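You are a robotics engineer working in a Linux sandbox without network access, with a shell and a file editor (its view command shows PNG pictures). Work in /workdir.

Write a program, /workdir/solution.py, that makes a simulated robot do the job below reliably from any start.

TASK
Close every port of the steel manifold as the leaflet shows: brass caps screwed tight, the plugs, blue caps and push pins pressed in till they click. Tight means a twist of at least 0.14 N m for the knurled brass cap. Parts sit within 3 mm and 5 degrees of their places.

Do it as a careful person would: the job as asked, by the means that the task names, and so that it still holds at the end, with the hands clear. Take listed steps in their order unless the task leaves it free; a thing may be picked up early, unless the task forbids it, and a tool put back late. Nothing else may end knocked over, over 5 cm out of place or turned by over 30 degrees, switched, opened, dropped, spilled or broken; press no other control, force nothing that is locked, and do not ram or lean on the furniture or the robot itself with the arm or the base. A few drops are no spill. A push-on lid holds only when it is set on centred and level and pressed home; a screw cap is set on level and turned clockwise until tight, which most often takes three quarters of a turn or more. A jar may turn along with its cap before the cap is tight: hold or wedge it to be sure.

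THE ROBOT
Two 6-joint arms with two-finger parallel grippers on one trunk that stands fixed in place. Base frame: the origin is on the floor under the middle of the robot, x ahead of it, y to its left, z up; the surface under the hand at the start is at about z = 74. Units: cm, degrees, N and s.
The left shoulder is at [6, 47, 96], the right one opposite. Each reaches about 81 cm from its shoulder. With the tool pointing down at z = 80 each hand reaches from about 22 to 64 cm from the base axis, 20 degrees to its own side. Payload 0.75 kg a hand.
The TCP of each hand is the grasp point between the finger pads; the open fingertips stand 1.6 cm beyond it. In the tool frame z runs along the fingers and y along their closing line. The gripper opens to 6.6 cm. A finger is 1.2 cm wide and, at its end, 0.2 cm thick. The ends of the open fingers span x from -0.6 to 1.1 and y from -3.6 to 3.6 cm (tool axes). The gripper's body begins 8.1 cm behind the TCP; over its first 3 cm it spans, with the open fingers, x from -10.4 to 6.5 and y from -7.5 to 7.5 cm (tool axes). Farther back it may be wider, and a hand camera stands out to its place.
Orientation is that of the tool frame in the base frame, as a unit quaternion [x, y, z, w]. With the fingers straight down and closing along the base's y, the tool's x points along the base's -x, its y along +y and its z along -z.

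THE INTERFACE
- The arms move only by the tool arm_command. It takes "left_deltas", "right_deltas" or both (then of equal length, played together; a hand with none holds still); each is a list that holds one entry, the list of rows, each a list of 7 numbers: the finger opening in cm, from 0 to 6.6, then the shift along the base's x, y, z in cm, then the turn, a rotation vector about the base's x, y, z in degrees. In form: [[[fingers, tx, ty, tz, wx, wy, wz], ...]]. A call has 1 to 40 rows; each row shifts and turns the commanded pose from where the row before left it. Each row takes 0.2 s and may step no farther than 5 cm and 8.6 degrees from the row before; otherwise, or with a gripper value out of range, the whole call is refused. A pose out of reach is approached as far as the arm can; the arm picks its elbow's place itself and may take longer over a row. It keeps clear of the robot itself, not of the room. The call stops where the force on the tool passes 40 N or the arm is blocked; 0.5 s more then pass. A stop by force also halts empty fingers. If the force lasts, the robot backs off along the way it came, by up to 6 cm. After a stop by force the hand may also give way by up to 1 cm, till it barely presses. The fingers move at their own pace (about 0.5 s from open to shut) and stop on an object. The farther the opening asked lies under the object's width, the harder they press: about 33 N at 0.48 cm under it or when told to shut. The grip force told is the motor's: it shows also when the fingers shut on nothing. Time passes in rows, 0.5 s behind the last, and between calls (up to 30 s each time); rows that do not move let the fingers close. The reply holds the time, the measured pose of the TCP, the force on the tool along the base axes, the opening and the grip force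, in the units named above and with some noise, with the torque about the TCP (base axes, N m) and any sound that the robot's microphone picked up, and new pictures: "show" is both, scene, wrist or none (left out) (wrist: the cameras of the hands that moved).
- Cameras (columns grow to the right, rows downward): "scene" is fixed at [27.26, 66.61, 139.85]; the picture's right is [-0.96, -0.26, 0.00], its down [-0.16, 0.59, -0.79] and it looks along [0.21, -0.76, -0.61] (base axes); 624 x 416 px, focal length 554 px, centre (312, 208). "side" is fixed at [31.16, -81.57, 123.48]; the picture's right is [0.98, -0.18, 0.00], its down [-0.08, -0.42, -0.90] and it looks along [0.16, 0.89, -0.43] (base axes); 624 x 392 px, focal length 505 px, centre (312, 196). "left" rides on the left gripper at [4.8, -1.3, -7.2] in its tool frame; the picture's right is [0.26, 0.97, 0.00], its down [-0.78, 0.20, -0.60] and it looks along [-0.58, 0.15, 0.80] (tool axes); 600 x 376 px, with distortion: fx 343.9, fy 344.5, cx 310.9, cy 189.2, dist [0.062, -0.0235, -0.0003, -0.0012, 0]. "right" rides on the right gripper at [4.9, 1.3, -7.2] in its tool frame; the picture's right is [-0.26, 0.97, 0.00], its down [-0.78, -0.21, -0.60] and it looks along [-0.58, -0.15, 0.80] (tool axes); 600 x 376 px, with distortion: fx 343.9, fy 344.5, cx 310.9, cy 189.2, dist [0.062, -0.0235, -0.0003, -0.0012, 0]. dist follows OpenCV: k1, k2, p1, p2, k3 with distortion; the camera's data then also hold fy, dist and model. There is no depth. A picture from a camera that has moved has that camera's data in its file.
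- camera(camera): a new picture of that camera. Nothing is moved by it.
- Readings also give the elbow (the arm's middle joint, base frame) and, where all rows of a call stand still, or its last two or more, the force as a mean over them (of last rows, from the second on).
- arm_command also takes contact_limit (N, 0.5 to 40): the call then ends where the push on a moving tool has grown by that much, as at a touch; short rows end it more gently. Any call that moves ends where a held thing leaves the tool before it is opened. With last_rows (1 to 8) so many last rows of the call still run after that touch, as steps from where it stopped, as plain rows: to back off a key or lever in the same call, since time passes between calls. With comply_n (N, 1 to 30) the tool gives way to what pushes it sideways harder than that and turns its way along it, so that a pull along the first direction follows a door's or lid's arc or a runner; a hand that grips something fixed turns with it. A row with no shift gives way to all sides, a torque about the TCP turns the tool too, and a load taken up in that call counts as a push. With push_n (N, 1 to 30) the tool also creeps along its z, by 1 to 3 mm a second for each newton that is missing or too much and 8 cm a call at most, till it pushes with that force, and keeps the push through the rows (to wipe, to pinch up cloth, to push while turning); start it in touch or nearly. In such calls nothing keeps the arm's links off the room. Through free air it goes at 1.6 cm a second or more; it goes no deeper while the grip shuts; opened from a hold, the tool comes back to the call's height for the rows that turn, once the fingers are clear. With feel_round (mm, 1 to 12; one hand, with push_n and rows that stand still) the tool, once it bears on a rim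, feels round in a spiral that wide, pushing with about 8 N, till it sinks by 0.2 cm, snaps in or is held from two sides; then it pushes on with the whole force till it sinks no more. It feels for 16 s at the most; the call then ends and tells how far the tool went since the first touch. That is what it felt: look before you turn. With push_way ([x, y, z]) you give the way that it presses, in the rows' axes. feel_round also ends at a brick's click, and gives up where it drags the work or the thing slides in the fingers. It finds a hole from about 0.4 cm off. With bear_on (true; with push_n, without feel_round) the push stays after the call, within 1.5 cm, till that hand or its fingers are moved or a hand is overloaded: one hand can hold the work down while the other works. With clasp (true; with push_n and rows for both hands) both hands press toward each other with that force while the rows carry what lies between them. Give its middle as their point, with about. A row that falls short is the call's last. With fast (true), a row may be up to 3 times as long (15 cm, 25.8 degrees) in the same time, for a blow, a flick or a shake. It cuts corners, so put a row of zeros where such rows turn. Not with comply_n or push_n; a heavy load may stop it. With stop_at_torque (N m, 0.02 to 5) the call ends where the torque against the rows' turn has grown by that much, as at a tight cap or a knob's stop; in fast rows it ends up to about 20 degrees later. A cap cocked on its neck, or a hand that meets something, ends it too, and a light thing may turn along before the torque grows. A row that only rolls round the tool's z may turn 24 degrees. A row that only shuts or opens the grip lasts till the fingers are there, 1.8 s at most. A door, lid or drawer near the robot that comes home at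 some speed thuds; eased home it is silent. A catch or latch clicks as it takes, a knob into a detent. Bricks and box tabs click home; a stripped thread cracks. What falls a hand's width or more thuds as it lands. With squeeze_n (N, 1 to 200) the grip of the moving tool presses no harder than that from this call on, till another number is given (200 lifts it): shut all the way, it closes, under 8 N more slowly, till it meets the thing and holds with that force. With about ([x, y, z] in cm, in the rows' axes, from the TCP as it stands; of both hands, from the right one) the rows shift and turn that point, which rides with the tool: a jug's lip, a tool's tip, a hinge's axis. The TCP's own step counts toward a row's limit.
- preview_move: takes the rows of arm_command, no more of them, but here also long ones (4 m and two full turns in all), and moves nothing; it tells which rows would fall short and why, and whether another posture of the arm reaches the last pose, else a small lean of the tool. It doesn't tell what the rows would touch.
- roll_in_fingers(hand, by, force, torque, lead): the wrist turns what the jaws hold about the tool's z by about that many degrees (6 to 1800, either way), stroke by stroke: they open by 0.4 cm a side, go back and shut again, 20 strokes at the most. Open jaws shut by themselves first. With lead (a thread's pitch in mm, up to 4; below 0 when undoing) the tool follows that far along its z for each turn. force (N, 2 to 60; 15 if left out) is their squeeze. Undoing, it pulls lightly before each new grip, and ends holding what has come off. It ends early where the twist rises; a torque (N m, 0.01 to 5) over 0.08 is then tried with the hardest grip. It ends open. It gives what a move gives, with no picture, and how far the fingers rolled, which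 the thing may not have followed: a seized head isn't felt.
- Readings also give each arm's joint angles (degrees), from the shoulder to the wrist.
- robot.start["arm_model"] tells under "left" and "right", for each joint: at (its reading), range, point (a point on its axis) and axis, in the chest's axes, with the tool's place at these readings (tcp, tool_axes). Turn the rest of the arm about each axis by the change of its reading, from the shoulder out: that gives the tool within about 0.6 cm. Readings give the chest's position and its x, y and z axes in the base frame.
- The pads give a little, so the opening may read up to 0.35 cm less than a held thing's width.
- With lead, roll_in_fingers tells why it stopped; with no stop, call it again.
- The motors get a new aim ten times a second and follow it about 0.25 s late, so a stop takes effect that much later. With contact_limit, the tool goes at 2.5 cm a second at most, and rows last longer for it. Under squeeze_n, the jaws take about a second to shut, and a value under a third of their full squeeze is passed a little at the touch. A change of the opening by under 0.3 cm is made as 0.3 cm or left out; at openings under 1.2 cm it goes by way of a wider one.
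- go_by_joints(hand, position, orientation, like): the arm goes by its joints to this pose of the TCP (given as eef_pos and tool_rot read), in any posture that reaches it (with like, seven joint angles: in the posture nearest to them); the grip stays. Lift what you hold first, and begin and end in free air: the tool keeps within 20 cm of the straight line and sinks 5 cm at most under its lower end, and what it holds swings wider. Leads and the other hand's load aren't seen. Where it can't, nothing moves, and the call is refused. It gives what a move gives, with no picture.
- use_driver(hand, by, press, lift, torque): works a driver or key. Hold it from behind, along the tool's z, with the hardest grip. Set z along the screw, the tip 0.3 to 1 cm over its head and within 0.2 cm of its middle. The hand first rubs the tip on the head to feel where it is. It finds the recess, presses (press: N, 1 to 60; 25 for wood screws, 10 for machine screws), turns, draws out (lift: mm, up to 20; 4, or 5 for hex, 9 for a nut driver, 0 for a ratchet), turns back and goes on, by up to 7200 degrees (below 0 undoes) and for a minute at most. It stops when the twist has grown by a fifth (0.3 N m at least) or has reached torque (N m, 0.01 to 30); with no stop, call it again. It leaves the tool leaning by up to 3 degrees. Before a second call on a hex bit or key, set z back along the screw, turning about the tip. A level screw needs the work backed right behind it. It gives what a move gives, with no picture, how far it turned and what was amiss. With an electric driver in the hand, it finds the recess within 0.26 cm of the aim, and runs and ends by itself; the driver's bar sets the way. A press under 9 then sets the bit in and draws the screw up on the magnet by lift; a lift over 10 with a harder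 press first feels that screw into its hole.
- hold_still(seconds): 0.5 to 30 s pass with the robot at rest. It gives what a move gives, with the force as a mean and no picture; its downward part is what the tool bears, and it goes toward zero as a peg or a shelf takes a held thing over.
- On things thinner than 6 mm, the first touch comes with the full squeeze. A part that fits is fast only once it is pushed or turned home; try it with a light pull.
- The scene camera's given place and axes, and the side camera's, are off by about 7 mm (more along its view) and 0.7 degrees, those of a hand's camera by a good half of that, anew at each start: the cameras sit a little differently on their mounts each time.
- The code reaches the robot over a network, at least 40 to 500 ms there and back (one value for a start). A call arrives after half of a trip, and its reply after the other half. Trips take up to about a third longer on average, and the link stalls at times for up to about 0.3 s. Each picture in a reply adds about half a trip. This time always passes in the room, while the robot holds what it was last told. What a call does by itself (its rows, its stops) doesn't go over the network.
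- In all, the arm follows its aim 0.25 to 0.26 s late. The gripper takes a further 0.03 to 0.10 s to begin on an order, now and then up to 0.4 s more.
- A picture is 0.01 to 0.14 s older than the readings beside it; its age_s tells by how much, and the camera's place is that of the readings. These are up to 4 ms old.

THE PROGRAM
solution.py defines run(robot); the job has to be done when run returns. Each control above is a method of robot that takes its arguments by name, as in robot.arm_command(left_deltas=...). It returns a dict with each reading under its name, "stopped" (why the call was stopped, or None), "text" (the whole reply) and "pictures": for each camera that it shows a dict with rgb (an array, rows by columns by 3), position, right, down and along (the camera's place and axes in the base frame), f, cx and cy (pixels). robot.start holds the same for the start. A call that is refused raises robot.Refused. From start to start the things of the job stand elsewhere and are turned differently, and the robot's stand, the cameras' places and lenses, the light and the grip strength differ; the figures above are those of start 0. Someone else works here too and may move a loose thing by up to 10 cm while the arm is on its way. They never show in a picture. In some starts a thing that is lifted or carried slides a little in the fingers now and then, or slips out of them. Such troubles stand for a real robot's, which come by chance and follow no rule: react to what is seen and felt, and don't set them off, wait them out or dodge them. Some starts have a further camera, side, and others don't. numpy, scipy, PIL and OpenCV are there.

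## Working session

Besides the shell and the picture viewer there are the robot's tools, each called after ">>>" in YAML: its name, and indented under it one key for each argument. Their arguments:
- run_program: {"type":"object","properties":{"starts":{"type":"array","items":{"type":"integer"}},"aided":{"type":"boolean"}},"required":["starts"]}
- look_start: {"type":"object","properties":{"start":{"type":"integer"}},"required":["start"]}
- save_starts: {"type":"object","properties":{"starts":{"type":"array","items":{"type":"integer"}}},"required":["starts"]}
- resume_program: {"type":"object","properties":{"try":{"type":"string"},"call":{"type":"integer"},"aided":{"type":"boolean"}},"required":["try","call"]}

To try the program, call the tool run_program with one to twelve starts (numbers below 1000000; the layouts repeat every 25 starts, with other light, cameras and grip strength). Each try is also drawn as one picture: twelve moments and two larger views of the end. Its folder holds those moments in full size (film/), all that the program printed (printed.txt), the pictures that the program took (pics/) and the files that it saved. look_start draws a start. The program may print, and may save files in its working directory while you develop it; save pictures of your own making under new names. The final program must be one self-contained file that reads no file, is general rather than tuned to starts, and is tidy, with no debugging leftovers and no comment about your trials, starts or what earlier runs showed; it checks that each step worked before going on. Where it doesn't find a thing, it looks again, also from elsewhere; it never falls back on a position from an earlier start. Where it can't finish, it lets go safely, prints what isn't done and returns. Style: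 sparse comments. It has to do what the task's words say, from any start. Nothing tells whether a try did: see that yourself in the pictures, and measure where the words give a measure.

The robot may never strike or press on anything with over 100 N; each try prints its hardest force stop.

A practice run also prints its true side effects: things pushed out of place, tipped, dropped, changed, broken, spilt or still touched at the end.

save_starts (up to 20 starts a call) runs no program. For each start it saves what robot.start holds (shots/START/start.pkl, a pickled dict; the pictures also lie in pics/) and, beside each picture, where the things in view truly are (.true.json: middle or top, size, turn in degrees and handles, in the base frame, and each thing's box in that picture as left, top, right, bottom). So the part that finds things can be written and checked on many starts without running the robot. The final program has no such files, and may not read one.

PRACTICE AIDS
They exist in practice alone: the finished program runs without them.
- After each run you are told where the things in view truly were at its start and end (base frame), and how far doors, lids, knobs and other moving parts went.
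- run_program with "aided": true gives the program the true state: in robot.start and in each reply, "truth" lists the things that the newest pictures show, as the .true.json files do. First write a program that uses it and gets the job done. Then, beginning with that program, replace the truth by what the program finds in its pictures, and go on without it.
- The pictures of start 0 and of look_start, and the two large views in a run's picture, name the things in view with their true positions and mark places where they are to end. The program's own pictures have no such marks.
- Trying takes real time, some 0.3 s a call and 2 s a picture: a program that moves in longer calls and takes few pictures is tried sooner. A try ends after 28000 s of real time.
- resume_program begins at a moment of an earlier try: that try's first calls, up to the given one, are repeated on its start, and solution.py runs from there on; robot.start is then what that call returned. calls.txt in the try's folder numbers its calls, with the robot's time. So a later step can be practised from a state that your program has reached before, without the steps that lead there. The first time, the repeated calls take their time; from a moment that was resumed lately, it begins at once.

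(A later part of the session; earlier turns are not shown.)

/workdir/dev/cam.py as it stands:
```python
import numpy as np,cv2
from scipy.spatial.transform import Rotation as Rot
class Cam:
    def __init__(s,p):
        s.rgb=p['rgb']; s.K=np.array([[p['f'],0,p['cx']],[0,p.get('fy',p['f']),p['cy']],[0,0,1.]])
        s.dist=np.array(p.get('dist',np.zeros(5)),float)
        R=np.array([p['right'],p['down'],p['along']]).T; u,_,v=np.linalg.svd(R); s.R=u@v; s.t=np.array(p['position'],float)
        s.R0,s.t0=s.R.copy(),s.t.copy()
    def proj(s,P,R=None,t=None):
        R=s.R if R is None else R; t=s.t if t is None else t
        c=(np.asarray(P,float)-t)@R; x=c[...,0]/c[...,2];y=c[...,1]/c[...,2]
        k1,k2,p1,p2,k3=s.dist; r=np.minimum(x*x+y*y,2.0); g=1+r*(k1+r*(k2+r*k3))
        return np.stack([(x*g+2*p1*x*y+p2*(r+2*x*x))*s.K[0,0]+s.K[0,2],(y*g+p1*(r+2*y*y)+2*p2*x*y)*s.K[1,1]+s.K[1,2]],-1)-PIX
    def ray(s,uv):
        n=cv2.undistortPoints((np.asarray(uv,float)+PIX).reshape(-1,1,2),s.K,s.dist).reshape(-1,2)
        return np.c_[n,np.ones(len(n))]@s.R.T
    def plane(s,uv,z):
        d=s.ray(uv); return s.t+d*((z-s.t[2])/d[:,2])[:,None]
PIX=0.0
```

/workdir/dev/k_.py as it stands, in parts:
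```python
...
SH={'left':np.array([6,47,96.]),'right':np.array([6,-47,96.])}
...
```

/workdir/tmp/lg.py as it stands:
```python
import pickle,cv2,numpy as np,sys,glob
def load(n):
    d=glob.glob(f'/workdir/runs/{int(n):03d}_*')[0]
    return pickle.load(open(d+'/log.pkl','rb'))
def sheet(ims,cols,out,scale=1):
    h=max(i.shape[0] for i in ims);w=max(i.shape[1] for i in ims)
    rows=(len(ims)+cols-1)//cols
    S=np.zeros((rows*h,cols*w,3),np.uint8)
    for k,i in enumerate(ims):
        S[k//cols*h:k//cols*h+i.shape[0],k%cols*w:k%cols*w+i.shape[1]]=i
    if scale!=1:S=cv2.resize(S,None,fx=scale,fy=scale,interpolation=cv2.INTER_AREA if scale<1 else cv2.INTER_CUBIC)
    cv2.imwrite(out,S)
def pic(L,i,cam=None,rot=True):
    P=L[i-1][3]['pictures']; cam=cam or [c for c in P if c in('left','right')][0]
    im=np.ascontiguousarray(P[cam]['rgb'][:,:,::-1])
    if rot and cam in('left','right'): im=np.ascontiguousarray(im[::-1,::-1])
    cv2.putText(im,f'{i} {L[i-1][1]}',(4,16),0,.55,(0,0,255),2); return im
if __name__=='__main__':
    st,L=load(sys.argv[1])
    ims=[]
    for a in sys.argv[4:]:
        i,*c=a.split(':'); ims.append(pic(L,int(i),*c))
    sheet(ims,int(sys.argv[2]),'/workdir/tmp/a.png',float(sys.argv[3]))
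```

```bash
cd /workdir; cat > tmp/ba.py <<'E'
import sys;sys.path[:0]=['/workdir/dev','/workdir/tmp']
from cam import *;from lg import *
from scipy.optimize import least_squares
import scipy.sparse as sp
np.set_printoptions(precision=3,suppress=True,linewidth=200,sign=' ')
G=dict(hw=6.25,near=-3.25,far=3.2,sp=3.6,rs=.84,vl=9.75,rl=1.22,vx=6.1,ux=3.2,vm=9.8,um=-3.2,hx=2.65,hm=2.5,rbx=.45,rbm=.4,pu=3.2,pw=2.1,pl=3.2,ph=.4,pv=2.2,rp=.4,pu2=3.2,ll=7.2,lt=-1.0,lb=-2.6,H=4.0)
keys=list(G)
def line(a,b,step=.4):
    a,b=np.array(a,float),np.array(b,float);n=STEP.setdefault(len(OUT),max(2,int(np.linalg.norm(b-a)/step)));s=(np.arange(n)+.5)/n
    return a+s[:,None]*(b-a),np.tile((b-a)/np.linalg.norm(b-a),(n,1))
def circ(c,r,n=20):
    a=np.arange(n)*2*np.pi/n;return np.array(c)+r*np.c_[np.cos(a),np.sin(a),0*a],np.c_[-np.sin(a),np.cos(a),0*a]
STEP={};OUT=[]
def model(g):
    OUT.clear()
    def add(pt,pol): OUT.append((*pt,np.full(len(pt[0]),pol)))
    def rect(u,w,l,z,pol):
        c=[(u-w,-l,z),(u+w,-l,z),(u+w,l,z),(u-w,l,z)]
        for i in range(4): add(line(c[i],c[(i+1)%4]),pol)
    rect(0,g['hw'],12,0,1)
    for v in(-1,0,1): add(circ((g['near'],v*g['sp'],0),g['rs']),0)
    rect(g['pu'],g['pw'],g['pl'],g['ph'],0)
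    for v in(-1,1):
        add(circ((g['far'],v*g['vl'],0),g['rl'],28),0)
        add(circ((g['ux'],v*g['vx'],g['hx']),g['rbx'],14),-1)
        add(circ((g['um'],v*g['vm'],g['hm']),g['rbm'],14),-1)
        add(circ((g['pu2'],v*g['pv'],g['ph']),g['rp'],12),-1)
    x=-g['hw']-.02
    c=[(x,g['ll'],g['lb']),(x,-g['ll'],g['lb']),(x,-g['ll'],g['lt']),(x,g['ll'],g['lt'])]
    for i in range(4): add(line(c[i],c[(i+1)%4]),1)
    return [np.concatenate(a) for a in zip(*OUT)]
def search(c,P,T,pol,rng):
    uv=c.proj(P);d=c.proj(P+.01*T)-uv;d/=np.linalg.norm(d,axis=1)[:,None];n=np.c_[d[:,1],-d[:,0]]
    s=np.arange(-rng-1,rng+1.01,.5)
    prof=0
    for k in(-1,0,1):
        q=(uv[:,None]+s[None,:,None]*n[:,None]+k*d[:,None]).astype('float32')
        prof=prof+cv2.remap(c.gray,q[...,0],q[...,1],cv2.INTER_LINEAR)/3
    g=prof[:,2:]-prof[:,:-2]; g=np.where(pol[:,None]==0,np.abs(g),g*pol[:,None]);s=s[1:-1]
    k=np.argmax((g*np.exp(-.5*(s/rng)**2))[:,1:-1],1)+1;i=np.arange(len(k))
    a,b,cc=g[i,k-1],g[i,k],g[i,k+1];off=s[k]+.5*np.clip(.5*(a-cc)/np.minimum(a-2*b+cc,-1e-6),-1,1)
    h,w=c.gray.shape
    ok=(b>6)&(b>=a)&(b>=cc)&(uv[:,0]>3)&(uv[:,0]<w-4)&(uv[:,1]>3)&(uv[:,1]<h-4)&(((P-c.t)@c.R)[:,2]>2)
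    ok&=cv2.remap(c.fm,uv[:,:1].astype('float32'),uv[:,1:].astype('float32'),cv2.INTER_NEAREST)[:,0]==0
    return ok,uv+n*off[:,None],n
def upd(c,x): return c.R@Rot.from_rotvec(x[3:],degrees=True).as_matrix(),c.t+x[:3]
def track(c,M,rngs):
    for rng in rngs:
        ok,q,n=search(c,*M,rng)
        f=lambda x:np.r_[((c.proj(M[0][ok],*upd(c,x))-q[ok])*n[ok]).sum(1),x*.3]
        s=least_squares(f,np.zeros(6),loss='cauchy',f_scale=max(.5,rng/4));c.R,c.t=upd(c,s.x)
    return (np.abs(s.fun[:-6])<1).sum(),ok.sum()
def draw(c,P,z=2):
    im=cv2.resize(c.rgb[:,:,::-1],None,fx=z,fy=z,interpolation=cv2.INTER_CUBIC)
    for u in c.proj(P[((P-c.t)@c.R)[:,2]>1]): cv2.circle(im,tuple(np.round(((u+.5)*z-.5)*16).astype(int)),16,(0,0,255),-1,16,4)
    return im[::-1,::-1]
O=np.array([55.7,1,78.])
def mk(p,O=O):
    c=Cam(p);c.t=c.t-O;c.t0=c.t.copy();c.gray=cv2.cvtColor(c.rgb,cv2.COLOR_RGB2GRAY).astype('float32')
    dark=(cv2.GaussianBlur(c.rgb.max(2),(5,5),0)<85).astype('uint8');dark=cv2.morphologyEx(dark,cv2.MORPH_OPEN,np.ones((5,5)))
    n,lab,stt,_=cv2.connectedComponentsWithStats(dark);c.fm=cv2.dilate(np.isin(lab,[i for i in range(1,n) if stt[i,4]>5000]).astype('uint8'),np.ones((9,9)))
    return c
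if __name__=='__main__':
  st,L=load(4);M=model(G);C={}
  clicks={3:[((-6.25,12),(130,401)),((6.25,-12),(735,130)),((-3.25,0),(428,344)),((3.2,-9.75),(675,207)),((-3.25,3.6),(341,338)),((6.25,12),(148,81))],
        39:[((6.25,12),(162,135)),((-6.25,-12),(725,421)),((-3.25,0),(443,352)),((3.2,9.75),(213,209)),((-3.25,-3.6),(527,351))]}
  for i0,idx in((3,[3]+list(range(10,23))+list(range(24,37))+[2]),(39,[39]+list(range(46,59))+list(range(60,73))+[38])):
    for i in idx:
        c=mk(list(L[i-1][3]['pictures'].values())[0])
        if i==i0:
            X=np.array([[*a,0] for a,b in clicks[i]]);uv=c.proj(np.array([[66-.04*b[1],18-.04*b[0],78.5] for a,b in clicks[i]])-O)
            s=least_squares(lambda x:np.r_[(c.proj(X,*upd(c,x))-uv).ravel(),x*.1],np.zeros(6));c.R,c.t=upd(c,s.x)
        else: c.R=c.R0@dR;c.t=c.t0+dt
        q=track(c,M,(14,10,6,4,3,2))
        dR=c.R0.T@c.R;dt=c.t-c.t0;C[i]=c
        print(i,q,dt,Rot.from_matrix(c.R@c.R0.T).as_rotvec(degrees=True))
  use=[i for i in C if not(26<=i<=35 or 62<=i<=71)]
  for it in range(4):
    M=model(G);obs=[search(C[i],*M,(4,3,2,2)[it]) for i in use]
    def f(x):
        P=model(dict(zip(keys,x[:len(keys)])))[0]
        return np.concatenate([((C[i].proj(P[ok],*upd(C[i],x[len(keys)+6*k:][:6]))-q[ok])*n[ok]).sum(1) for k,(i,(ok,q,n)) in enumerate(zip(use,obs))])
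    S=sp.hstack([np.ones((sum(o[0].sum() for o in obs),len(keys))),sp.block_diag([np.ones((o[0].sum(),6)) for o in obs])])
    s=least_squares(f,np.r_[list(G.values()),np.zeros(6*len(use))],jac_sparsity=S,loss='cauchy',f_scale=.5,max_nfev=25,x_scale='jac')
    G=dict(zip(keys,s.x));print({k:round(float(v),3) for k,v in G.items()},np.median(np.abs(s.fun)))
    for k,i in enumerate(use):C[i].R,C[i].t=upd(C[i],s.x[len(keys)+6*k:][:6])
  M=model(G)
  for i in C: track(C[i],M,(3,2,2))
  pickle.dump((G,C),open('tmp/ba.pkl','wb'))
  sheet([draw(C[i],M[0]) for i in(12,15,17,48)],2,'tmp/a.png',.8)
E
time python3 tmp/ba.py
```

```text
3 (np.int64(197), np.int64(279)) [ 0.146  0.131 -0.022] [-1.475  1.852  3.208]
10 (np.int64(204), np.int64(288)) [ 0.125  0.136 -0.001] [-1.491  1.85   3.217]
11 (np.int64(221), np.int64(284)) [ 0.541  0.382  0.084] [-2.103  2.921  2.987]
12 (np.int64(164), np.int64(223)) [ 0.114  0.203  0.05 ] [-1.942  2.215  3.009]
13 (np.int64(127), np.int64(175)) [ 0.099  0.265  0.296] [-1.832  2.852  3.438]
14 (np.int64(143), np.int64(172)) [ 1.067  0.284  0.558] [-2.071  5.25   3.178]
15 (np.int64(138), np.int64(207)) [ 0.12   0.306  0.264] [-1.976  2.895  3.697]
16 (np.int64(93), np.int64(127)) [ 0.045  0.304 -0.03 ] [-2.63   2.091  3.442]
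17 (np.int64(92), np.int64(108)) [ 0.664  1.027 -0.129] [-4.018  3.267  1.144]
18 (np.int64(89), np.int64(111)) [ 0.814  0.326  0.5  ] [-2.137  5.907  3.673]
19 (np.int64(123), np.int64(200)) [ 4.591 -5.724 -2.436] [-5.862 10.057  6.049]
20 (np.int64(13), np.int64(24)) [ 6.438 -6.854 -4.584] [-12.777   0.572  -7.476]
21 (np.int64(13), np.int64(17)) [ 6.279 -6.775 -4.782] [-14.334  -3.759  -9.054]
22 (np.int64(18), np.int64(28)) [ 5.625 -6.578 -4.294] [-16.636   0.326  -9.686]
24 (np.int64(27), np.int64(42)) [ 4.841 -8.072 -3.869] [-15.263   5.943   2.293]
25 (np.int64(9), np.int64(14)) [ 7.499 -7.96  -3.629] [-13.781  23.338  -1.722]
26 (np.int64(22), np.int64(24)) [ 9.045 -7.875 -2.777] [-10.359  38.115  -1.65 ]
27 (np.int64(25), np.int64(26)) [ 9.459 -7.694 -3.628] [-14.27   40.396  -3.793]
28 (np.int64(22), np.int64(25)) [ 9.367 -7.831 -3.084] [-11.503  40.592  -2.089]
29 (np.int64(20), np.int64(22)) [ 9.547 -8.289 -2.146] [-6.11  43.218  1.209]
30 (np.int64(16), np.int64(17)) [ 8.755 -7.99  -3.062] [-10.883  34.026  -2.884]
31 (np.int64(20), np.int64(21)) [ 8.511 -8.428 -3.227] [-8.222 30.007 -1.452]
32 (np.int64(19), np.int64(21)) [ 7.943 -8.688 -3.401] [-6.089 23.893 -0.015]
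33 (np.int64(16), np.int64(18)) [ 7.979 -8.724 -3.473] [-5.869 23.265  0.001]
34 (np.int64(20), np.int64(20)) [ 7.797 -8.717 -3.255] [-5.922 22.109 -0.242]
35 (np.int64(17), np.int64(20)) [ 7.938 -8.808 -3.321] [-5.811 22.268 -0.103]
36 (np.int64(93), np.int64(130)) [  9.798 -10.108  -3.81 ] [-0.117 24.748  3.807]
2 (np.int64(86), np.int64(125)) [12.042 -8.515 -4.828] [-1.716 27.436  3.108]
39 (np.int64(203), np.int64(305)) [-0.12  -0.064 -0.057] [ 1.239 -0.496 -0.575]
46 (np.int64(210), np.int64(318)) [-0.139 -0.113  0.266] [ 0.902 -0.135 -0.308]
47 (np.int64(218), np.int64(296)) [ 0.246 -0.519  0.687] [ 1.041  1.314 -0.131]
48 (np.int64(162), np.int64(213)) [-0.352 -0.359  0.568] [ 0.749  0.463 -0.276]
49 (np.int64(160), np.int64(203)) [-0.396 -0.548  0.496] [ 0.754  0.361 -0.398]
50 (np.int64(108), np.int64(151)) [ 0.094 -0.516  0.643] [ 1.163  1.125  0.026]
51 (np.int64(129), np.int64(177)) [-0.466 -0.47   0.546] [ 0.602  0.324 -1.19 ]
52 (np.int64(112), np.int64(144)) [-0.616 -0.398  0.443] [ 0.862  0.342 -0.303]
53 (np.int64(104), np.int64(118)) [ 0.142 -1.402  0.24 ] [ 2.559  1.129  1.945]
54 (np.int64(60), np.int64(71)) [ 0.23  -1.272  0.132] [ 2.701  1.338  1.944]
55 (np.int64(138), np.int64(207)) [-34.702  -0.089   0.806] [  4.241 -18.251   3.941]
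56 (np.int64(96), np.int64(151)) [-31.034   2.611  -3.094] [  4.851   2.751 -18.833]
57 (np.int64(142), np.int64(216)) [-45.49    2.843  -1.934] [  7.794   1.611 -21.089]
58 (np.int64(105), np.int64(179)) [-27.144  15.352  -7.338] [ 12.743  -5.912 -38.396]
60 (np.int64(87), np.int64(142)) [-25.435  19.523  -9.188] [  4.773 -13.642 -45.759]
61 (np.int64(80), np.int64(142)) [-25.853  20.649 -10.068] [  4.449 -14.253 -47.701]
62 (np.int64(90), np.int64(137)) [-27.592  18.186  -9.164] [  3.657 -11.957 -41.637]
63 (np.int64(232), np.int64(353)) [-29.139  15.147  -9.394] [ -1.913 -11.743 -33.952]
64 (np.int64(233), np.int64(347)) [-29.856  15.255  -9.559] [ -1.5   -11.824 -33.631]
65 (np.int64(220), np.int64(331)) [-30.224  15.773  -9.345] [ -1.363 -11.3   -34.215]
66 (np.int64(247), np.int64(366)) [-33.488  14.843  -8.812] [ -1.475 -10.431 -33.466]
67 (np.int64(261), np.int64(364)) [-33.539  15.715  -8.791] [ -1.636 -10.233 -34.773]
68 (np.int64(282), np.int64(385)) [-37.518  15.405  -8.643] [ -1.714  -9.988 -34.862]
69 (np.int64(268), np.int64(389)) [-39.56   14.829  -8.945] [ -1.093 -10.113 -34.948]
70 (np.int64(274), np.int64(403)) [-39.82   16.274  -9.141] [ -1.305 -10.509 -37.045]
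71 (np.int64(269), np.int64(393)) [-40.142  16.692  -9.41 ] [ -1.199 -10.826 -37.32 ]
72 (np.int64(118), np.int64(186)) [-51.267   5.048   8.262] [ -0.155  -4.81  -27.888]
38 (np.int64(97), np.int64(164)) [-53.009  -1.864  -3.383] [  4.066 -15.238 -25.706]
{'hw': 6.246, 'near': -3.194, 'far': 3.061, 'sp': 3.602, 'rs': 0.816, 'vl': 9.804, 'rl': 1.25, 'vx': 6.095, 'ux': 3.219, 'vm': 9.777, 'um': -3.246, 'hx': 2.657, 'hm': 2.521, 'rbx': 0.448, 'rbm': 0.381, 'pu': 3.16, 'pw': 2.076, 'pl': 3.103, 'ph': 0.36, 'pv': 2.216, 'rp': 0.379, 'pu2': 3.039, 'll': 7.369, 'lt': -1.371, 'lb': -2.969, 'H': 4.0} 0.4401684351345957
{'hw': 6.247, 'near': -3.194, 'far': 3.06, 'sp': 3.601, 'rs': 0.816, 'vl': 9.805, 'rl': 1.251, 'vx': 6.096, 'ux': 3.22, 'vm': 9.778, 'um': -3.247, 'hx': 2.657, 'hm': 2.52, 'rbx': 0.448, 'rbm': 0.381, 'pu': 3.159, 'pw': 2.075, 'pl': 3.103, 'ph': 0.36, 'pv': 2.216, 'rp': 0.38, 'pu2': 3.039, 'll': 7.373, 'lt': -1.374, 'lb': -2.971, 'H': 4.0} 0.4043193051058398
{'hw': 6.242, 'near': -3.191, 'far': 3.04, 'sp': 3.6, 'rs': 0.816, 'vl': 9.817, 'rl': 1.258, 'vx': 6.088, 'ux': 3.246, 'vm': 9.791, 'um': -3.265, 'hx': 2.666, 'hm': 2.528, 'rbx': 0.455, 'rbm': 0.379, 'pu': 3.07, 'pw': 1.988, 'pl': 3.101, 'ph': 0.36, 'pv': 2.211, 'rp': 0.399, 'pu2': 3.026, 'll': 7.487, 'lt': -1.443, 'lb': -3.063, 'H': 4.0} 0.2681989288743417
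{'hw': 6.241, 'near': -3.191, 'far': 3.036, 'sp': 3.6, 'rs': 0.816, 'vl': 9.82, 'rl': 1.261, 'vx': 6.092, 'ux': 3.278, 'vm': 9.794, 'um': -3.278, 'hx': 2.671, 'hm': 2.54, 'rbx': 0.458, 'rbm': 0.377, 'pu': 3.046, 'pw': 1.978, 'pl': 3.099, 'ph': 0.369, 'pv': 2.209, 'rp': 0.401, 'pu2': 3.012, 'll': 7.496, 'lt': -1.471, 'lb': -3.1, 'H': 4.0} 0.26490285997316576
real	0m17.984s
user	0m17.353s
sys	0m0.481s
```

View /workdir/tmp/a.png

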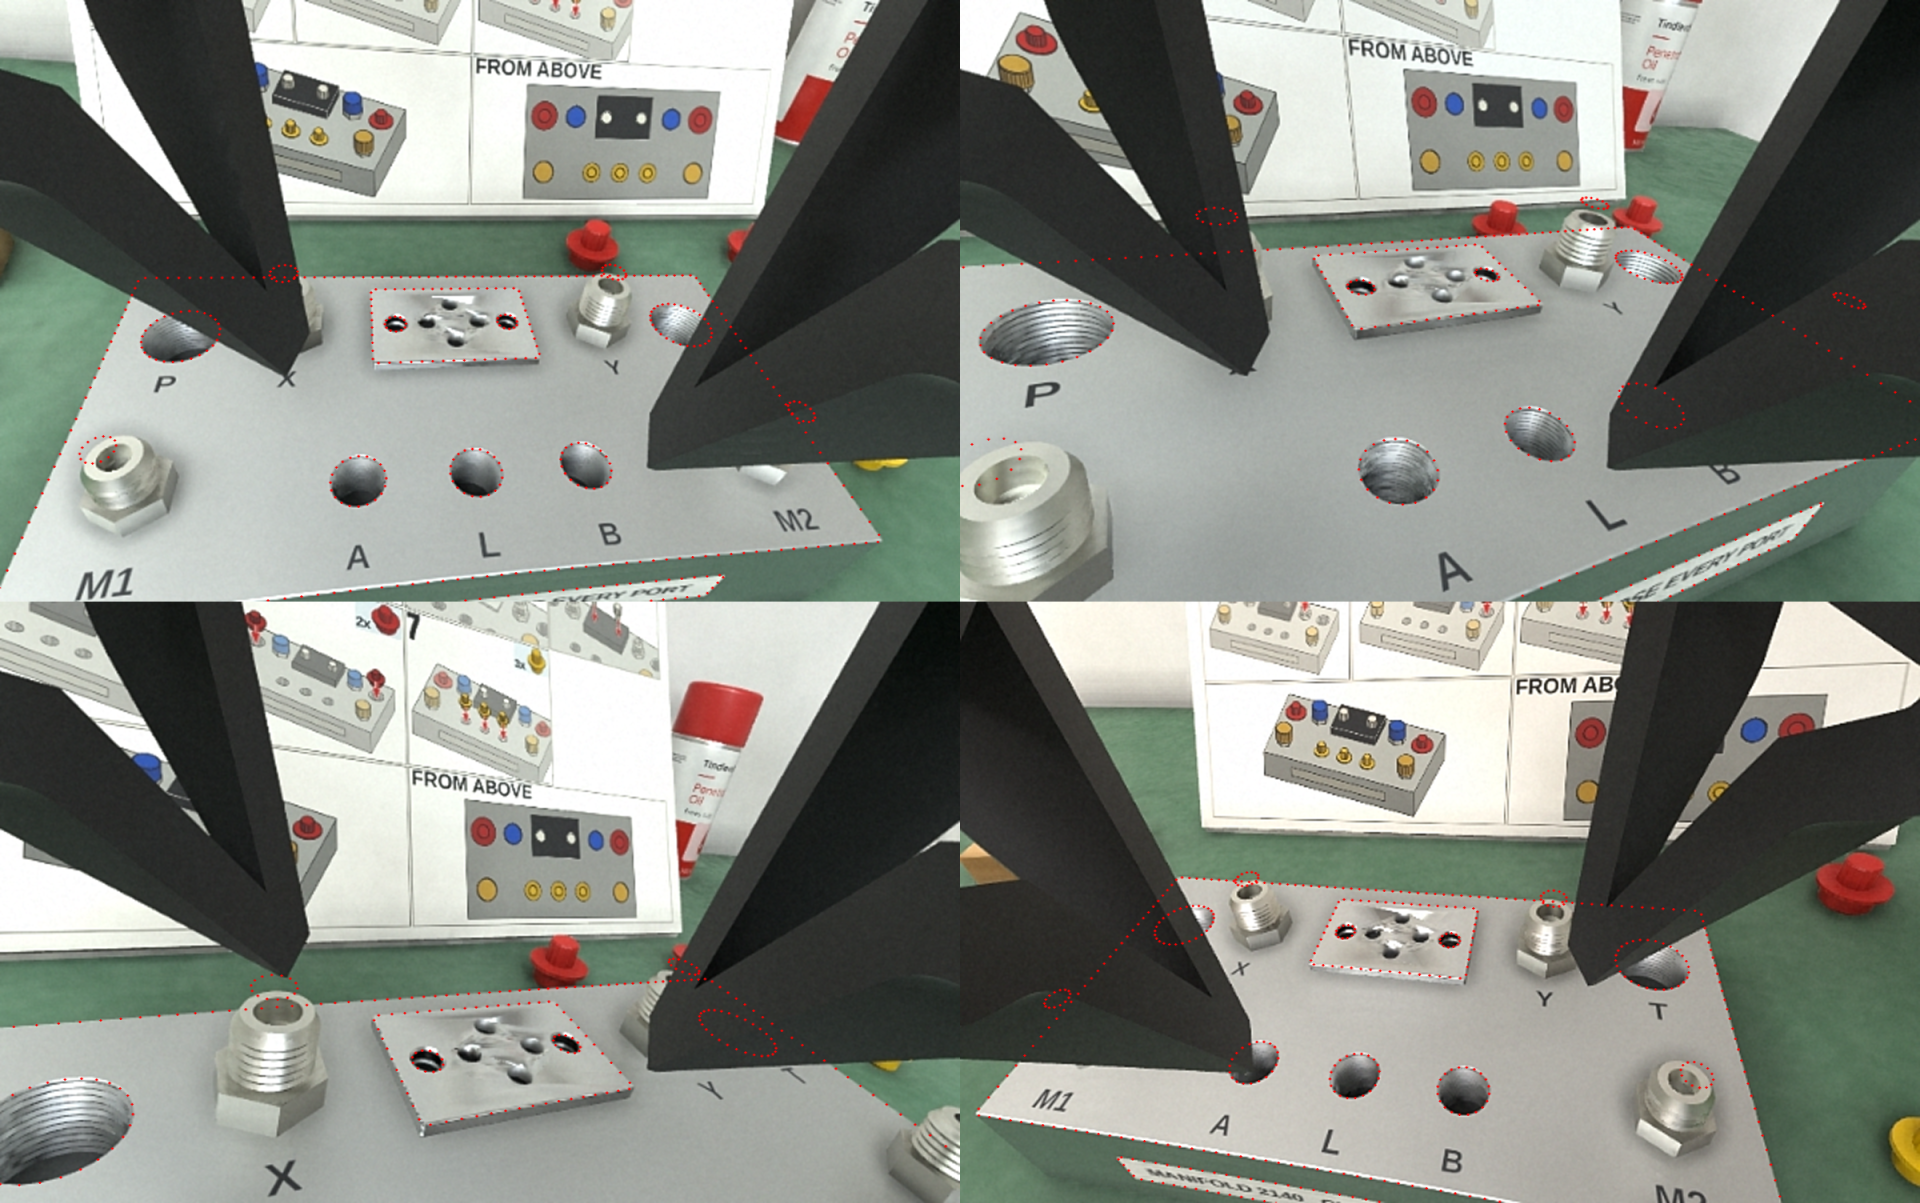

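```bash
cd /workdir; python3 - <<'E'
s=open('tmp/ba.py').read()
s=s.replace(s[s.index('G=dict('):s.index('keys=list')],"G=dict(hw=6.25,near=-3.2,far=3.0,sp=3.6,rs=.816,vl=9.8,rl=1.26,vx=6.1,ux=3.0,vm=9.8,um=-3.2,hx=2.2,hm=2.1,rbx=.45,rbm=.4,pu=3.0,pw=2.0,pl=3.1,ph=.4,pv=2.2,rp=.4,pu2=3.0,ll=7.5,lt=-1.45,lb=-3.05)\n").replace('55.7,1,78.]','55.7,1,78.5]')
s=s.replace("else: c.R=c.R0@dR;c.t=c.t0+dt","else:\n            h=list(L[i-1][3]['pictures'])[0];x=calib(h,[(qq(j),C[j]) for j in good]);c.R,c.t=pred(h,x,qq(i),c)")
s=s.replace("dR=c.R0.T@c.R;dt=c.t-c.t0;C[i]=c","dt=c.t-c.t0;C[i]=c\n        if i==i0: good=[]\n        if q[0]>135: good.append(i)")
s=s.replace("q=track(c,M,(14,10,6,4,3,2))","q=track(c,M,(14,10,6,4,3,2) if i==i0 else (10,6,4,3,2))")
s=s.replace("if __name__","""from kin2 import fk,ik6,SH
def qq(i):
    r=L[i-1][3];h=list(r['pictures'])[0];return ik6(h,np.array(r[h+'_eef_pos']),Rot.from_quat(r[h+'_tool_rot']).as_matrix())
def pred(h,x,q,c):
    p,R,J,e,w=fk(h,q);rr=lambda a:np.hypot(*(a-SH[h])[:2])
    dq=x[:6]+np.array([0,x[12]*rr(w)/60,x[13]*(rr(w)-rr(e))/30,0,x[14]*(rr(p)-rr(w))/20,0])
    p2,R2=fk(h,q+dq)[:2]
    Rc=R.T@c.R0;tc=R.T@(c.t0+O-p)
    return R2@Rc@Rot.from_rotvec(x[9:12],degrees=True).as_matrix(),p2+R2@(tc+x[6:9])-O
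SIG=np.array([2,2,2,2,2,2,.3,.3,.3,.4,.4,.4,.7,.7,.7])
def calib(h,D):
    def f(x):
        o=[x/SIG]
        for q,c in D:
            R,t=pred(h,x,q,c);o+=[(t-c.t)/.1,Rot.from_matrix(R@c.R.T).as_rotvec(degrees=True)/.3]
        return np.concatenate(o)
    return least_squares(f,np.zeros(15)).x
if __name__""")
s=s.replace("  use=[i for i in C if not(26<=i<=35 or 62<=i<=71)]","  use=[2,3,10,11,12,13,14,15,16,17,22,24,25,36,38,39,46,47,48,49,50,51,52,53,58,60,61,72]")
s=s.replace("        print(i,q,dt","        if 0: print(i,q,dt")
s+="""
  for h,idx in(('left',range(37)),('right',range(37,73))):
    x=calib(h,[(qq(j),C[j]) for j in use if j in idx]);print(x)
    for j in sorted(C):
        if j in idx:
            c=C[j];R,t=pred(h,x,qq(j),c);tc=c.R.T@(np.zeros(3));tip=np.array([0,-1.5,9.5])
            print(j,track(c,M,(2,))[0],'cam',c.t-t,'rot',Rot.from_matrix(c.R@R.T).as_rotvec(degrees=True),'tip',c.t+c.R@tip-t-R@tip)
"""
open('tmp/ba.py','w').write(s)
E
time python3 tmp/ba.py
```

```text
Traceback (most recent call last):
  File "/workdir/tmp/ba.py", line 91, in <module>
    h=list(L[i-1][3]['pictures'])[0];x=calib(h,[(qq(j),C[j]) for j in good]);c.R,c.t=pred(h,x,qq(i),c)
                                       ~~~~~^^^^^^^^^^^^^^^^^^^^^^^^^^^^^^^^
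  File "/workdir/tmp/ba.py", line 79, in calib
    return least_squares(f,np.zeros(15)).x
           ~~~~~~~~~~~~~^^^^^^^^^^^^^^^^
  File "/workdir/tmp/ba.py", line 77, in f
    R,t=pred(h,x,q,c);o+=[(t-c.t)/.1,Rot.from_matrix(R@c.R.T).as_rotvec(degrees=True)/.3]
        ~~~~^^^^^^^^^
  File "/workdir/tmp/ba.py", line 67, in pred
    p,R,J,e,w=fk(h,q);rr=lambda a:np.hypot(*(a-SH[h])[:2])
              ~~^^^^^
  File "/workdir/dev/kin2.py", line 12, in fk
    A=rz(q[0]);U=A@ry(q[1]+11.23-90);e=SH[h]+30.58*U[:,0]
                                       ~~^^^
KeyError: 'scene'

real	0m3.186s
user	0m3.216s
sys	0m0.097s
```

View /workdir/tmp/a.png

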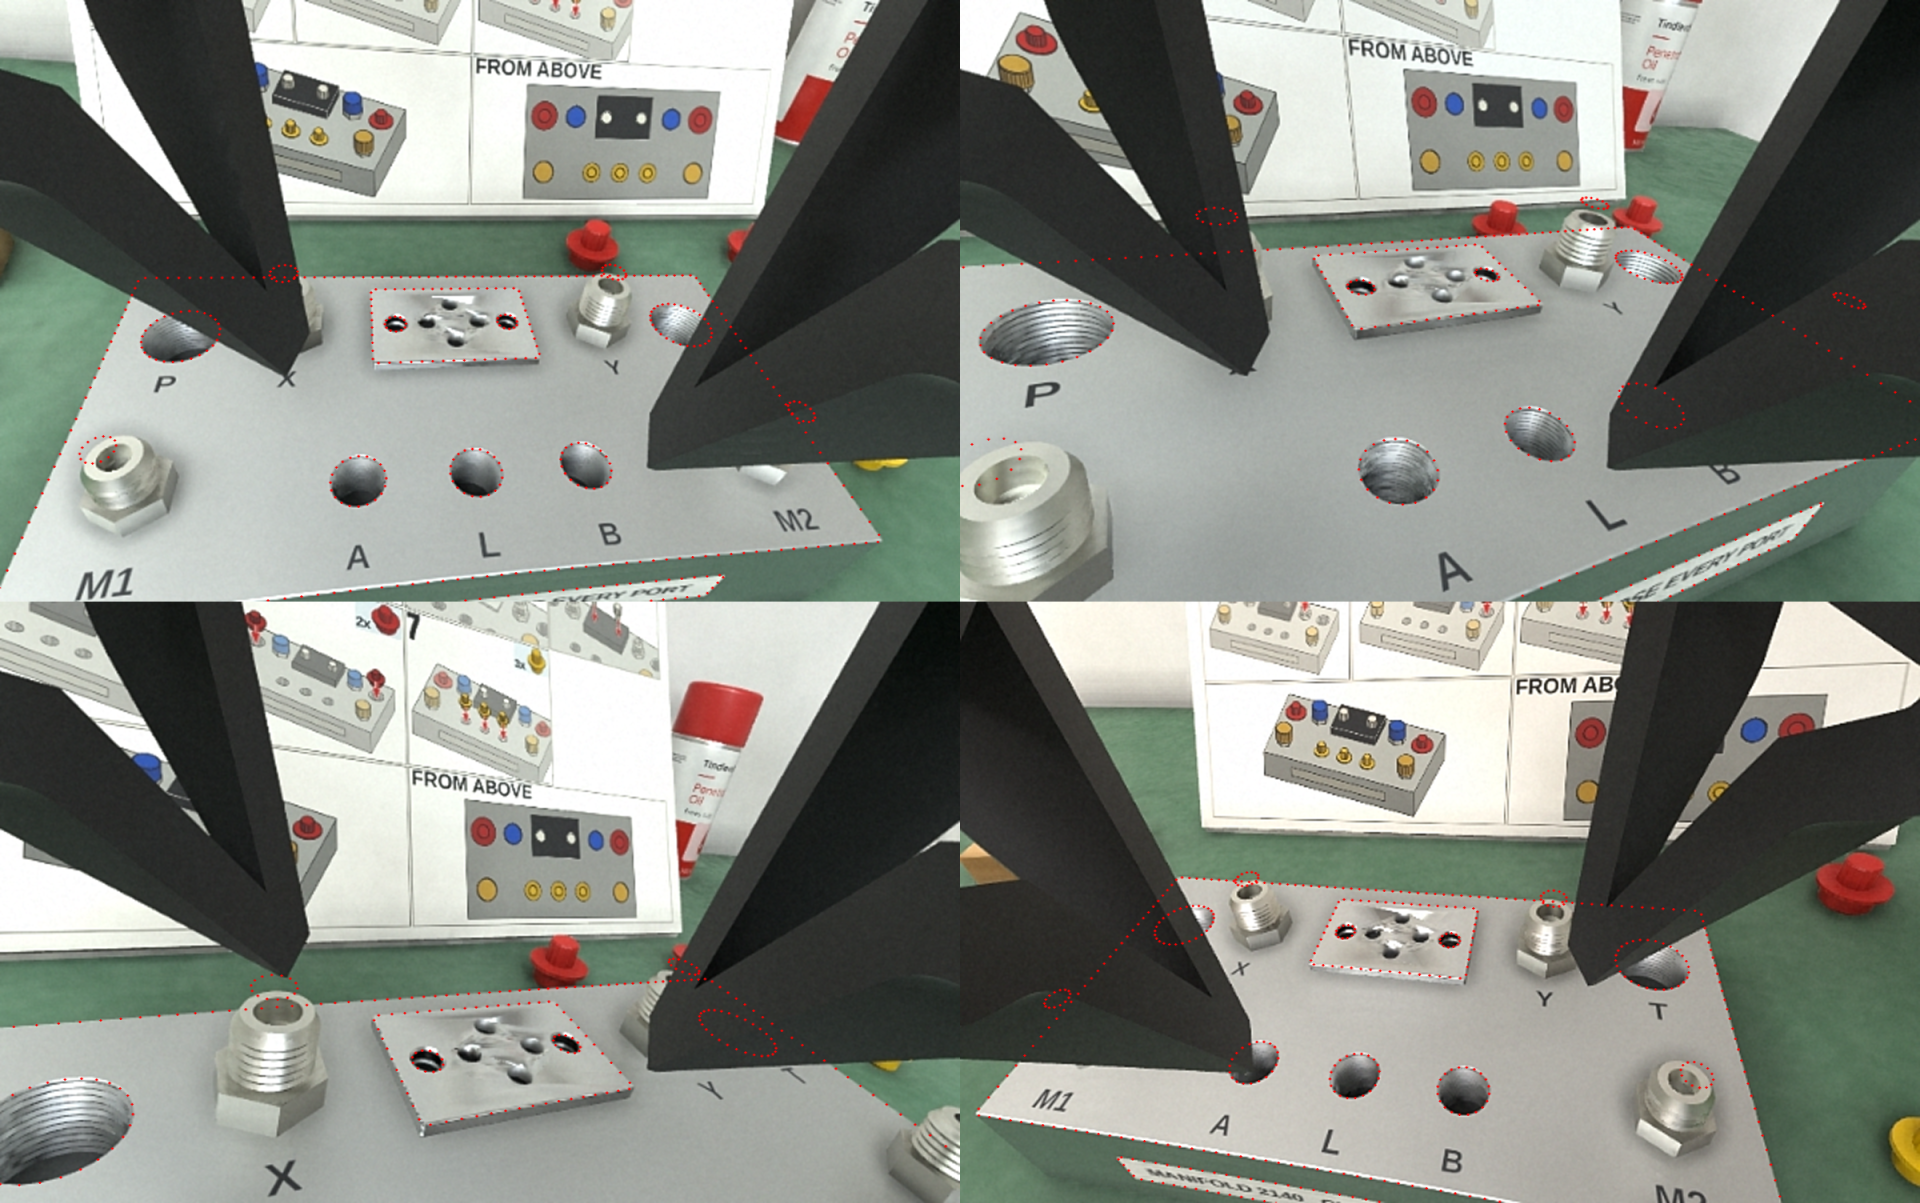

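```bash
cd /workdir; sed -i "s/^  st,L=load(4);M=model(G);C={}/  st,L=load(4);M=model(G);C={}\n  for l in L: [l[3]['pictures'].pop(k,0) for k in('scene','side') if l[3].get('pictures')]/" tmp/ba.py; time python3 tmp/ba.py
```

```text
{'hw': 6.253, 'near': -3.202, 'far': 3.008, 'sp': 3.6, 'rs': 0.816, 'vl': 9.807, 'rl': 1.259, 'vx': 6.008, 'ux': 3.003, 'vm': 9.612, 'um': -3.21, 'hx': 2.214, 'hm': 2.01, 'rbx': 0.477, 'rbm': 0.349, 'pu': 2.995, 'pw': 1.992, 'pl': 3.091, 'ph': 0.384, 'pv': 2.199, 'rp': 0.397, 'pu2': 2.975, 'll': 7.518, 'lt': -1.489, 'lb': -3.101} 0.1234208233139426
{'hw': 6.254, 'near': -3.202, 'far': 3.009, 'sp': 3.601, 'rs': 0.816, 'vl': 9.808, 'rl': 1.26, 'vx': 6.006, 'ux': 3.002, 'vm': 9.609, 'um': -3.205, 'hx': 2.216, 'hm': 2.012, 'rbx': 0.483, 'rbm': 0.386, 'pu': 2.996, 'pw': 1.992, 'pl': 3.09, 'ph': 0.384, 'pv': 2.199, 'rp': 0.398, 'pu2': 2.975, 'll': 7.517, 'lt': -1.493, 'lb': -3.107} 0.10837029912044308
{'hw': 6.254, 'near': -3.203, 'far': 3.009, 'sp': 3.601, 'rs': 0.815, 'vl': 9.808, 'rl': 1.26, 'vx': 6.006, 'ux': 3.002, 'vm': 9.61, 'um': -3.204, 'hx': 2.216, 'hm': 2.011, 'rbx': 0.483, 'rbm': 0.388, 'pu': 2.998, 'pw': 1.993, 'pl': 3.09, 'ph': 0.384, 'pv': 2.198, 'rp': 0.398, 'pu2': 2.974, 'll': 7.519, 'lt': -1.495, 'lb': -3.109} 0.10286065614472836
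{'hw': 6.255, 'near': -3.203, 'far': 3.01, 'sp': 3.601, 'rs': 0.816, 'vl': 9.809, 'rl': 1.26, 'vx': 6.006, 'ux': 3.003, 'vm': 9.61, 'um': -3.204, 'hx': 2.216, 'hm': 2.01, 'rbx': 0.484, 'rbm': 0.388, 'pu': 2.998, 'pw': 1.993, 'pl': 3.09, 'ph': 0.384, 'pv': 2.199, 'rp': 0.398, 'pu2': 2.975, 'll': 7.518, 'lt': -1.495, 'lb': -3.11} 0.1013902299506969
[ 0.844 -0.361  0.337 -2.448 -0.203 -1.914  0.015  0.136 -0.274  0.222  0.193  0.019 -0.027  0.112  0.02 ]
2 439 cam [ 0.067 -0.003  0.003] rot [-0.01   0.04  -0.026] tip [ 0.06  -0.006  0.001]
3 407 cam [ 0.035 -0.    -0.008] rot [ 0.013  0.059  0.008] tip [ 0.026  0.002 -0.012]
10 413 cam [ 0.019  0.02  -0.004] rot [-0.016  0.058 -0.002] tip [ 0.011  0.018 -0.007]
11 403 cam [-0.004  0.018  0.022] rot [-0.015 -0.004  0.041] tip [-0.001  0.02   0.023]
12 312 cam [-0.024  0.019  0.017] rot [ 0.009  0.068  0.033] tip [-0.031  0.024  0.01 ]
13 248 cam [-0.019 -0.018  0.03 ] rot [ 0.054 -0.008  0.011] tip [-0.017 -0.011  0.027]
14 213 cam [-0.089  0.025 -0.081] rot [-0.009 -0.272 -0.046] tip [-0.054  0.02  -0.057]
15 265 cam [-0.013 -0.052  0.024] rot [ 0.055  0.012  0.043] tip [-0.011 -0.041  0.019]
16 177 cam [ 0.021 -0.024  0.032] rot [-0.046  0.163  0.14 ] tip [ 0.004 -0.011  0.011]
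17 152 cam [-0.023  0.    -0.003] rot [-0.006 -0.07  -0.036] tip [-0.02  -0.005  0.006]
18 136 cam [-0.054  0.004 -0.037] rot [-0.006 -0.083 -0.009] tip [-0.047  0.002 -0.026]
19 112 cam [-0.073 -0.035  0.005] rot [ 0.027 -0.08   0.087] tip [-0.061 -0.022  0.013]
20 121 cam [-0.034 -0.027  0.003] rot [-0.013 -0.036 -0.012] tip [-0.033 -0.03   0.009]
21 133 cam [-0.025  0.012  0.031] rot [-0.037  0.01   0.033] tip [-0.024  0.015  0.031]
22 136 cam [-0.023 -0.022  0.09 ] rot [ 0.017  0.19   0.04 ] tip [-0.033 -0.015  0.06 ]
24 227 cam [-0.014  0.009 -0.044] rot [ 0.     0.025 -0.011] tip [-0.017  0.007 -0.047]
25 97 cam [-0.024  0.004 -0.055] rot [ 0.007 -0.135 -0.063] tip [-0.013 -0.003 -0.04 ]
26 95 cam [-0.013  0.031 -0.057] rot [-0.08  -0.132 -0.129] tip [-0.007  0.007 -0.037]
27 94 cam [-0.015  0.024 -0.052] rot [-0.087 -0.09  -0.124] tip [-0.013  0.    -0.036]
28 94 cam [-0.005  0.031 -0.072] rot [-0.131 -0.105 -0.155] tip [-0.003 -0.001 -0.052]
29 86 cam [-0.001  0.035 -0.071] rot [-0.088 -0.114 -0.163] tip [ 0.002  0.007 -0.052]
30 79 cam [ 0.002  0.027 -0.024] rot [-0.057 -0.104 -0.188] tip [ 0.002 -0.001 -0.009]
31 81 cam [ 0.006 -0.02  -0.061] rot [-0.025 -0.107 -0.064] tip [ 0.014 -0.03  -0.047]
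32 80 cam [ 0.017  0.004 -0.072] rot [-0.141 -0.078 -0.137] tip [ 0.017 -0.027 -0.055]
33 78 cam [ 0.007 -0.008 -0.051] rot [ 0.043 -0.071  0.013] tip [ 0.016 -0.002 -0.046]
34 79 cam [ 0.004  0.016 -0.071] rot [-0.063 -0.087 -0.098] tip [ 0.008 -0.002 -0.057]
35 83 cam [ 0.015 -0.004 -0.037] rot [-0.03  -0.011 -0.096] tip [ 0.011 -0.018 -0.034]
36 403 cam [ 0.058  0.033  0.004] rot [-0.02   0.016 -0.018] tip [ 0.055  0.028  0.004]
[-0.245 -0.53   0.359  0.975 -0.242 -0.046  0.169 -0.071 -0.994 -0.161 -0.109 -0.058  0.201  0.065  0.164]
38 448 cam [ 0.042  0.069  0.043] rot [-0.005  0.165  0.02 ] tip [ 0.016  0.069  0.032]
39 413 cam [ 0.02   0.056 -0.007] rot [-0.053  0.027  0.012] tip [ 0.015  0.049 -0.011]
46 411 cam [ 0.01   0.037 -0.001] rot [-0.042  0.063  0.018] tip [-0.001  0.032 -0.006]
47 378 cam [-0.029  0.031 -0.001] rot [ 0.016 -0.025  0.019] tip [-0.027  0.035  0.002]
48 310 cam [-0.021 -0.051 -0.021] rot [ 0.053 -0.038  0.009] tip [-0.017 -0.044 -0.015]
49 300 cam [-0.035 -0.046 -0.002] rot [ 0.034 -0.047  0.062] tip [-0.034 -0.036  0.005]
50 212 cam [-0.1   -0.039 -0.032] rot [-0.054 -0.232 -0.01 ] tip [-0.069 -0.048 -0.014]
51 290 cam [-0.008 -0.029 -0.016] rot [-0.031 -0.067 -0.009] tip [ 0.    -0.033 -0.012]
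52 191 cam [ 0.005 -0.042 -0.014] rot [ 0.103  0.026 -0.056] tip [ 0.003 -0.038 -0.016]
53 164 cam [-0.008 -0.027  0.023] rot [-0.056 -0.039 -0.041] tip [-0.001 -0.037  0.023]
54 103 cam [-0.025 -0.129 -0.037] rot [ 0.168 -0.307  0.293] tip [-0.023 -0.079  0.014]
55 119 cam [-0.048 -0.114 -0.009] rot [ 0.058 -0.169 -0.006] tip [-0.038 -0.112  0.018]
56 127 cam [-0.008 -0.102 -0.037] rot [ 0.11  -0.057  0.104] tip [-0.015 -0.083 -0.019]
57 126 cam [-0.105 -0.051 -0.053] rot [ 0.051 -0.279 -0.135] tip [-0.084 -0.069 -0.008]
58 137 cam [ 0.024 -0.053  0.022] rot [ 0.12   0.133  0.039] tip [ 0.014 -0.041  0.008]
60 226 cam [ 0.008  0.01   0.008] rot [-0.023 -0.052 -0.028] tip [ 0.016  0.004  0.012]
61 76 cam [-0.027 -0.029  0.014] rot [-0.052 -0.098 -0.086] tip [-0.011 -0.044  0.022]
62 74 cam [-0.036  0.024  0.016] rot [-0.163 -0.139 -0.234] tip [-0.006 -0.02   0.022]
63 77 cam [-0.004 -0.044 -0.008] rot [ 0.05  -0.097 -0.013] tip [ 0.007 -0.04   0.007]
64 75 cam [ 0.014 -0.043  0.01 ] rot [-0.023 -0.171 -0.052] tip [ 0.035 -0.052  0.028]
65 74 cam [ 0.027 -0.028  0.024] rot [ 0.026 -0.081 -0.063] tip [ 0.04  -0.032  0.035]
66 77 cam [ 0.016 -0.017  0.005] rot [-0.068 -0.083 -0.138] tip [ 0.033 -0.04   0.01 ]
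67 76 cam [ 0.017  0.004  0.042] rot [-0.141  0.042 -0.206] tip [ 0.026 -0.034  0.029]
68 79 cam [ 0.02  -0.007  0.02 ] rot [-0.082 -0.017 -0.178] tip [ 0.033 -0.036  0.017]
69 82 cam [ 0.013 -0.014  0.021] rot [-0.052 -0.019 -0.158] tip [ 0.025 -0.037  0.02 ]
70 76 cam [ 0.026 -0.066 -0.007] rot [ 0.112 -0.053  0.049] tip [ 0.028 -0.048  0.006]
71 76 cam [ 0.013 -0.029  0.016] rot [ 0.011 -0.037 -0.079] tip [ 0.022 -0.037  0.021]
72 365 cam [ 0.019  0.08   0.033] rot [-0.01   0.012  0.003] tip [ 0.018  0.079  0.032]
real	0m35.538s
user	0m34.931s
sys	0m0.384s
```

```bash
cd /workdir; cat > tmp/f.py <<'E'
import sys;sys.path[:0]=['/workdir/dev','/workdir/tmp']
from lg import *
st,L=load(4)
ims=[]
for i in(3,5,7,9):
    im=L[i-1][3]['pictures']['left']['rgb'][:,:,::-1]
    im=np.clip(255*(im/140.)**.7,0,255).astype('uint8')
    im=cv2.resize(im,None,fx=1.5,fy=1.5,interpolation=cv2.INTER_CUBIC)
    for x in range(0,600,50):cv2.putText(im,str(x),(int(x*1.5),10),0,.35,(0,0,255))
    for y in range(50,376,50):cv2.putText(im,str(y),(0,int(y*1.5)),0,.35,(0,0,255))
    ims.append(im)
sheet(ims,2,'tmp/a.png')
E
python3 tmp/f.py
```

```text
(no output)
```

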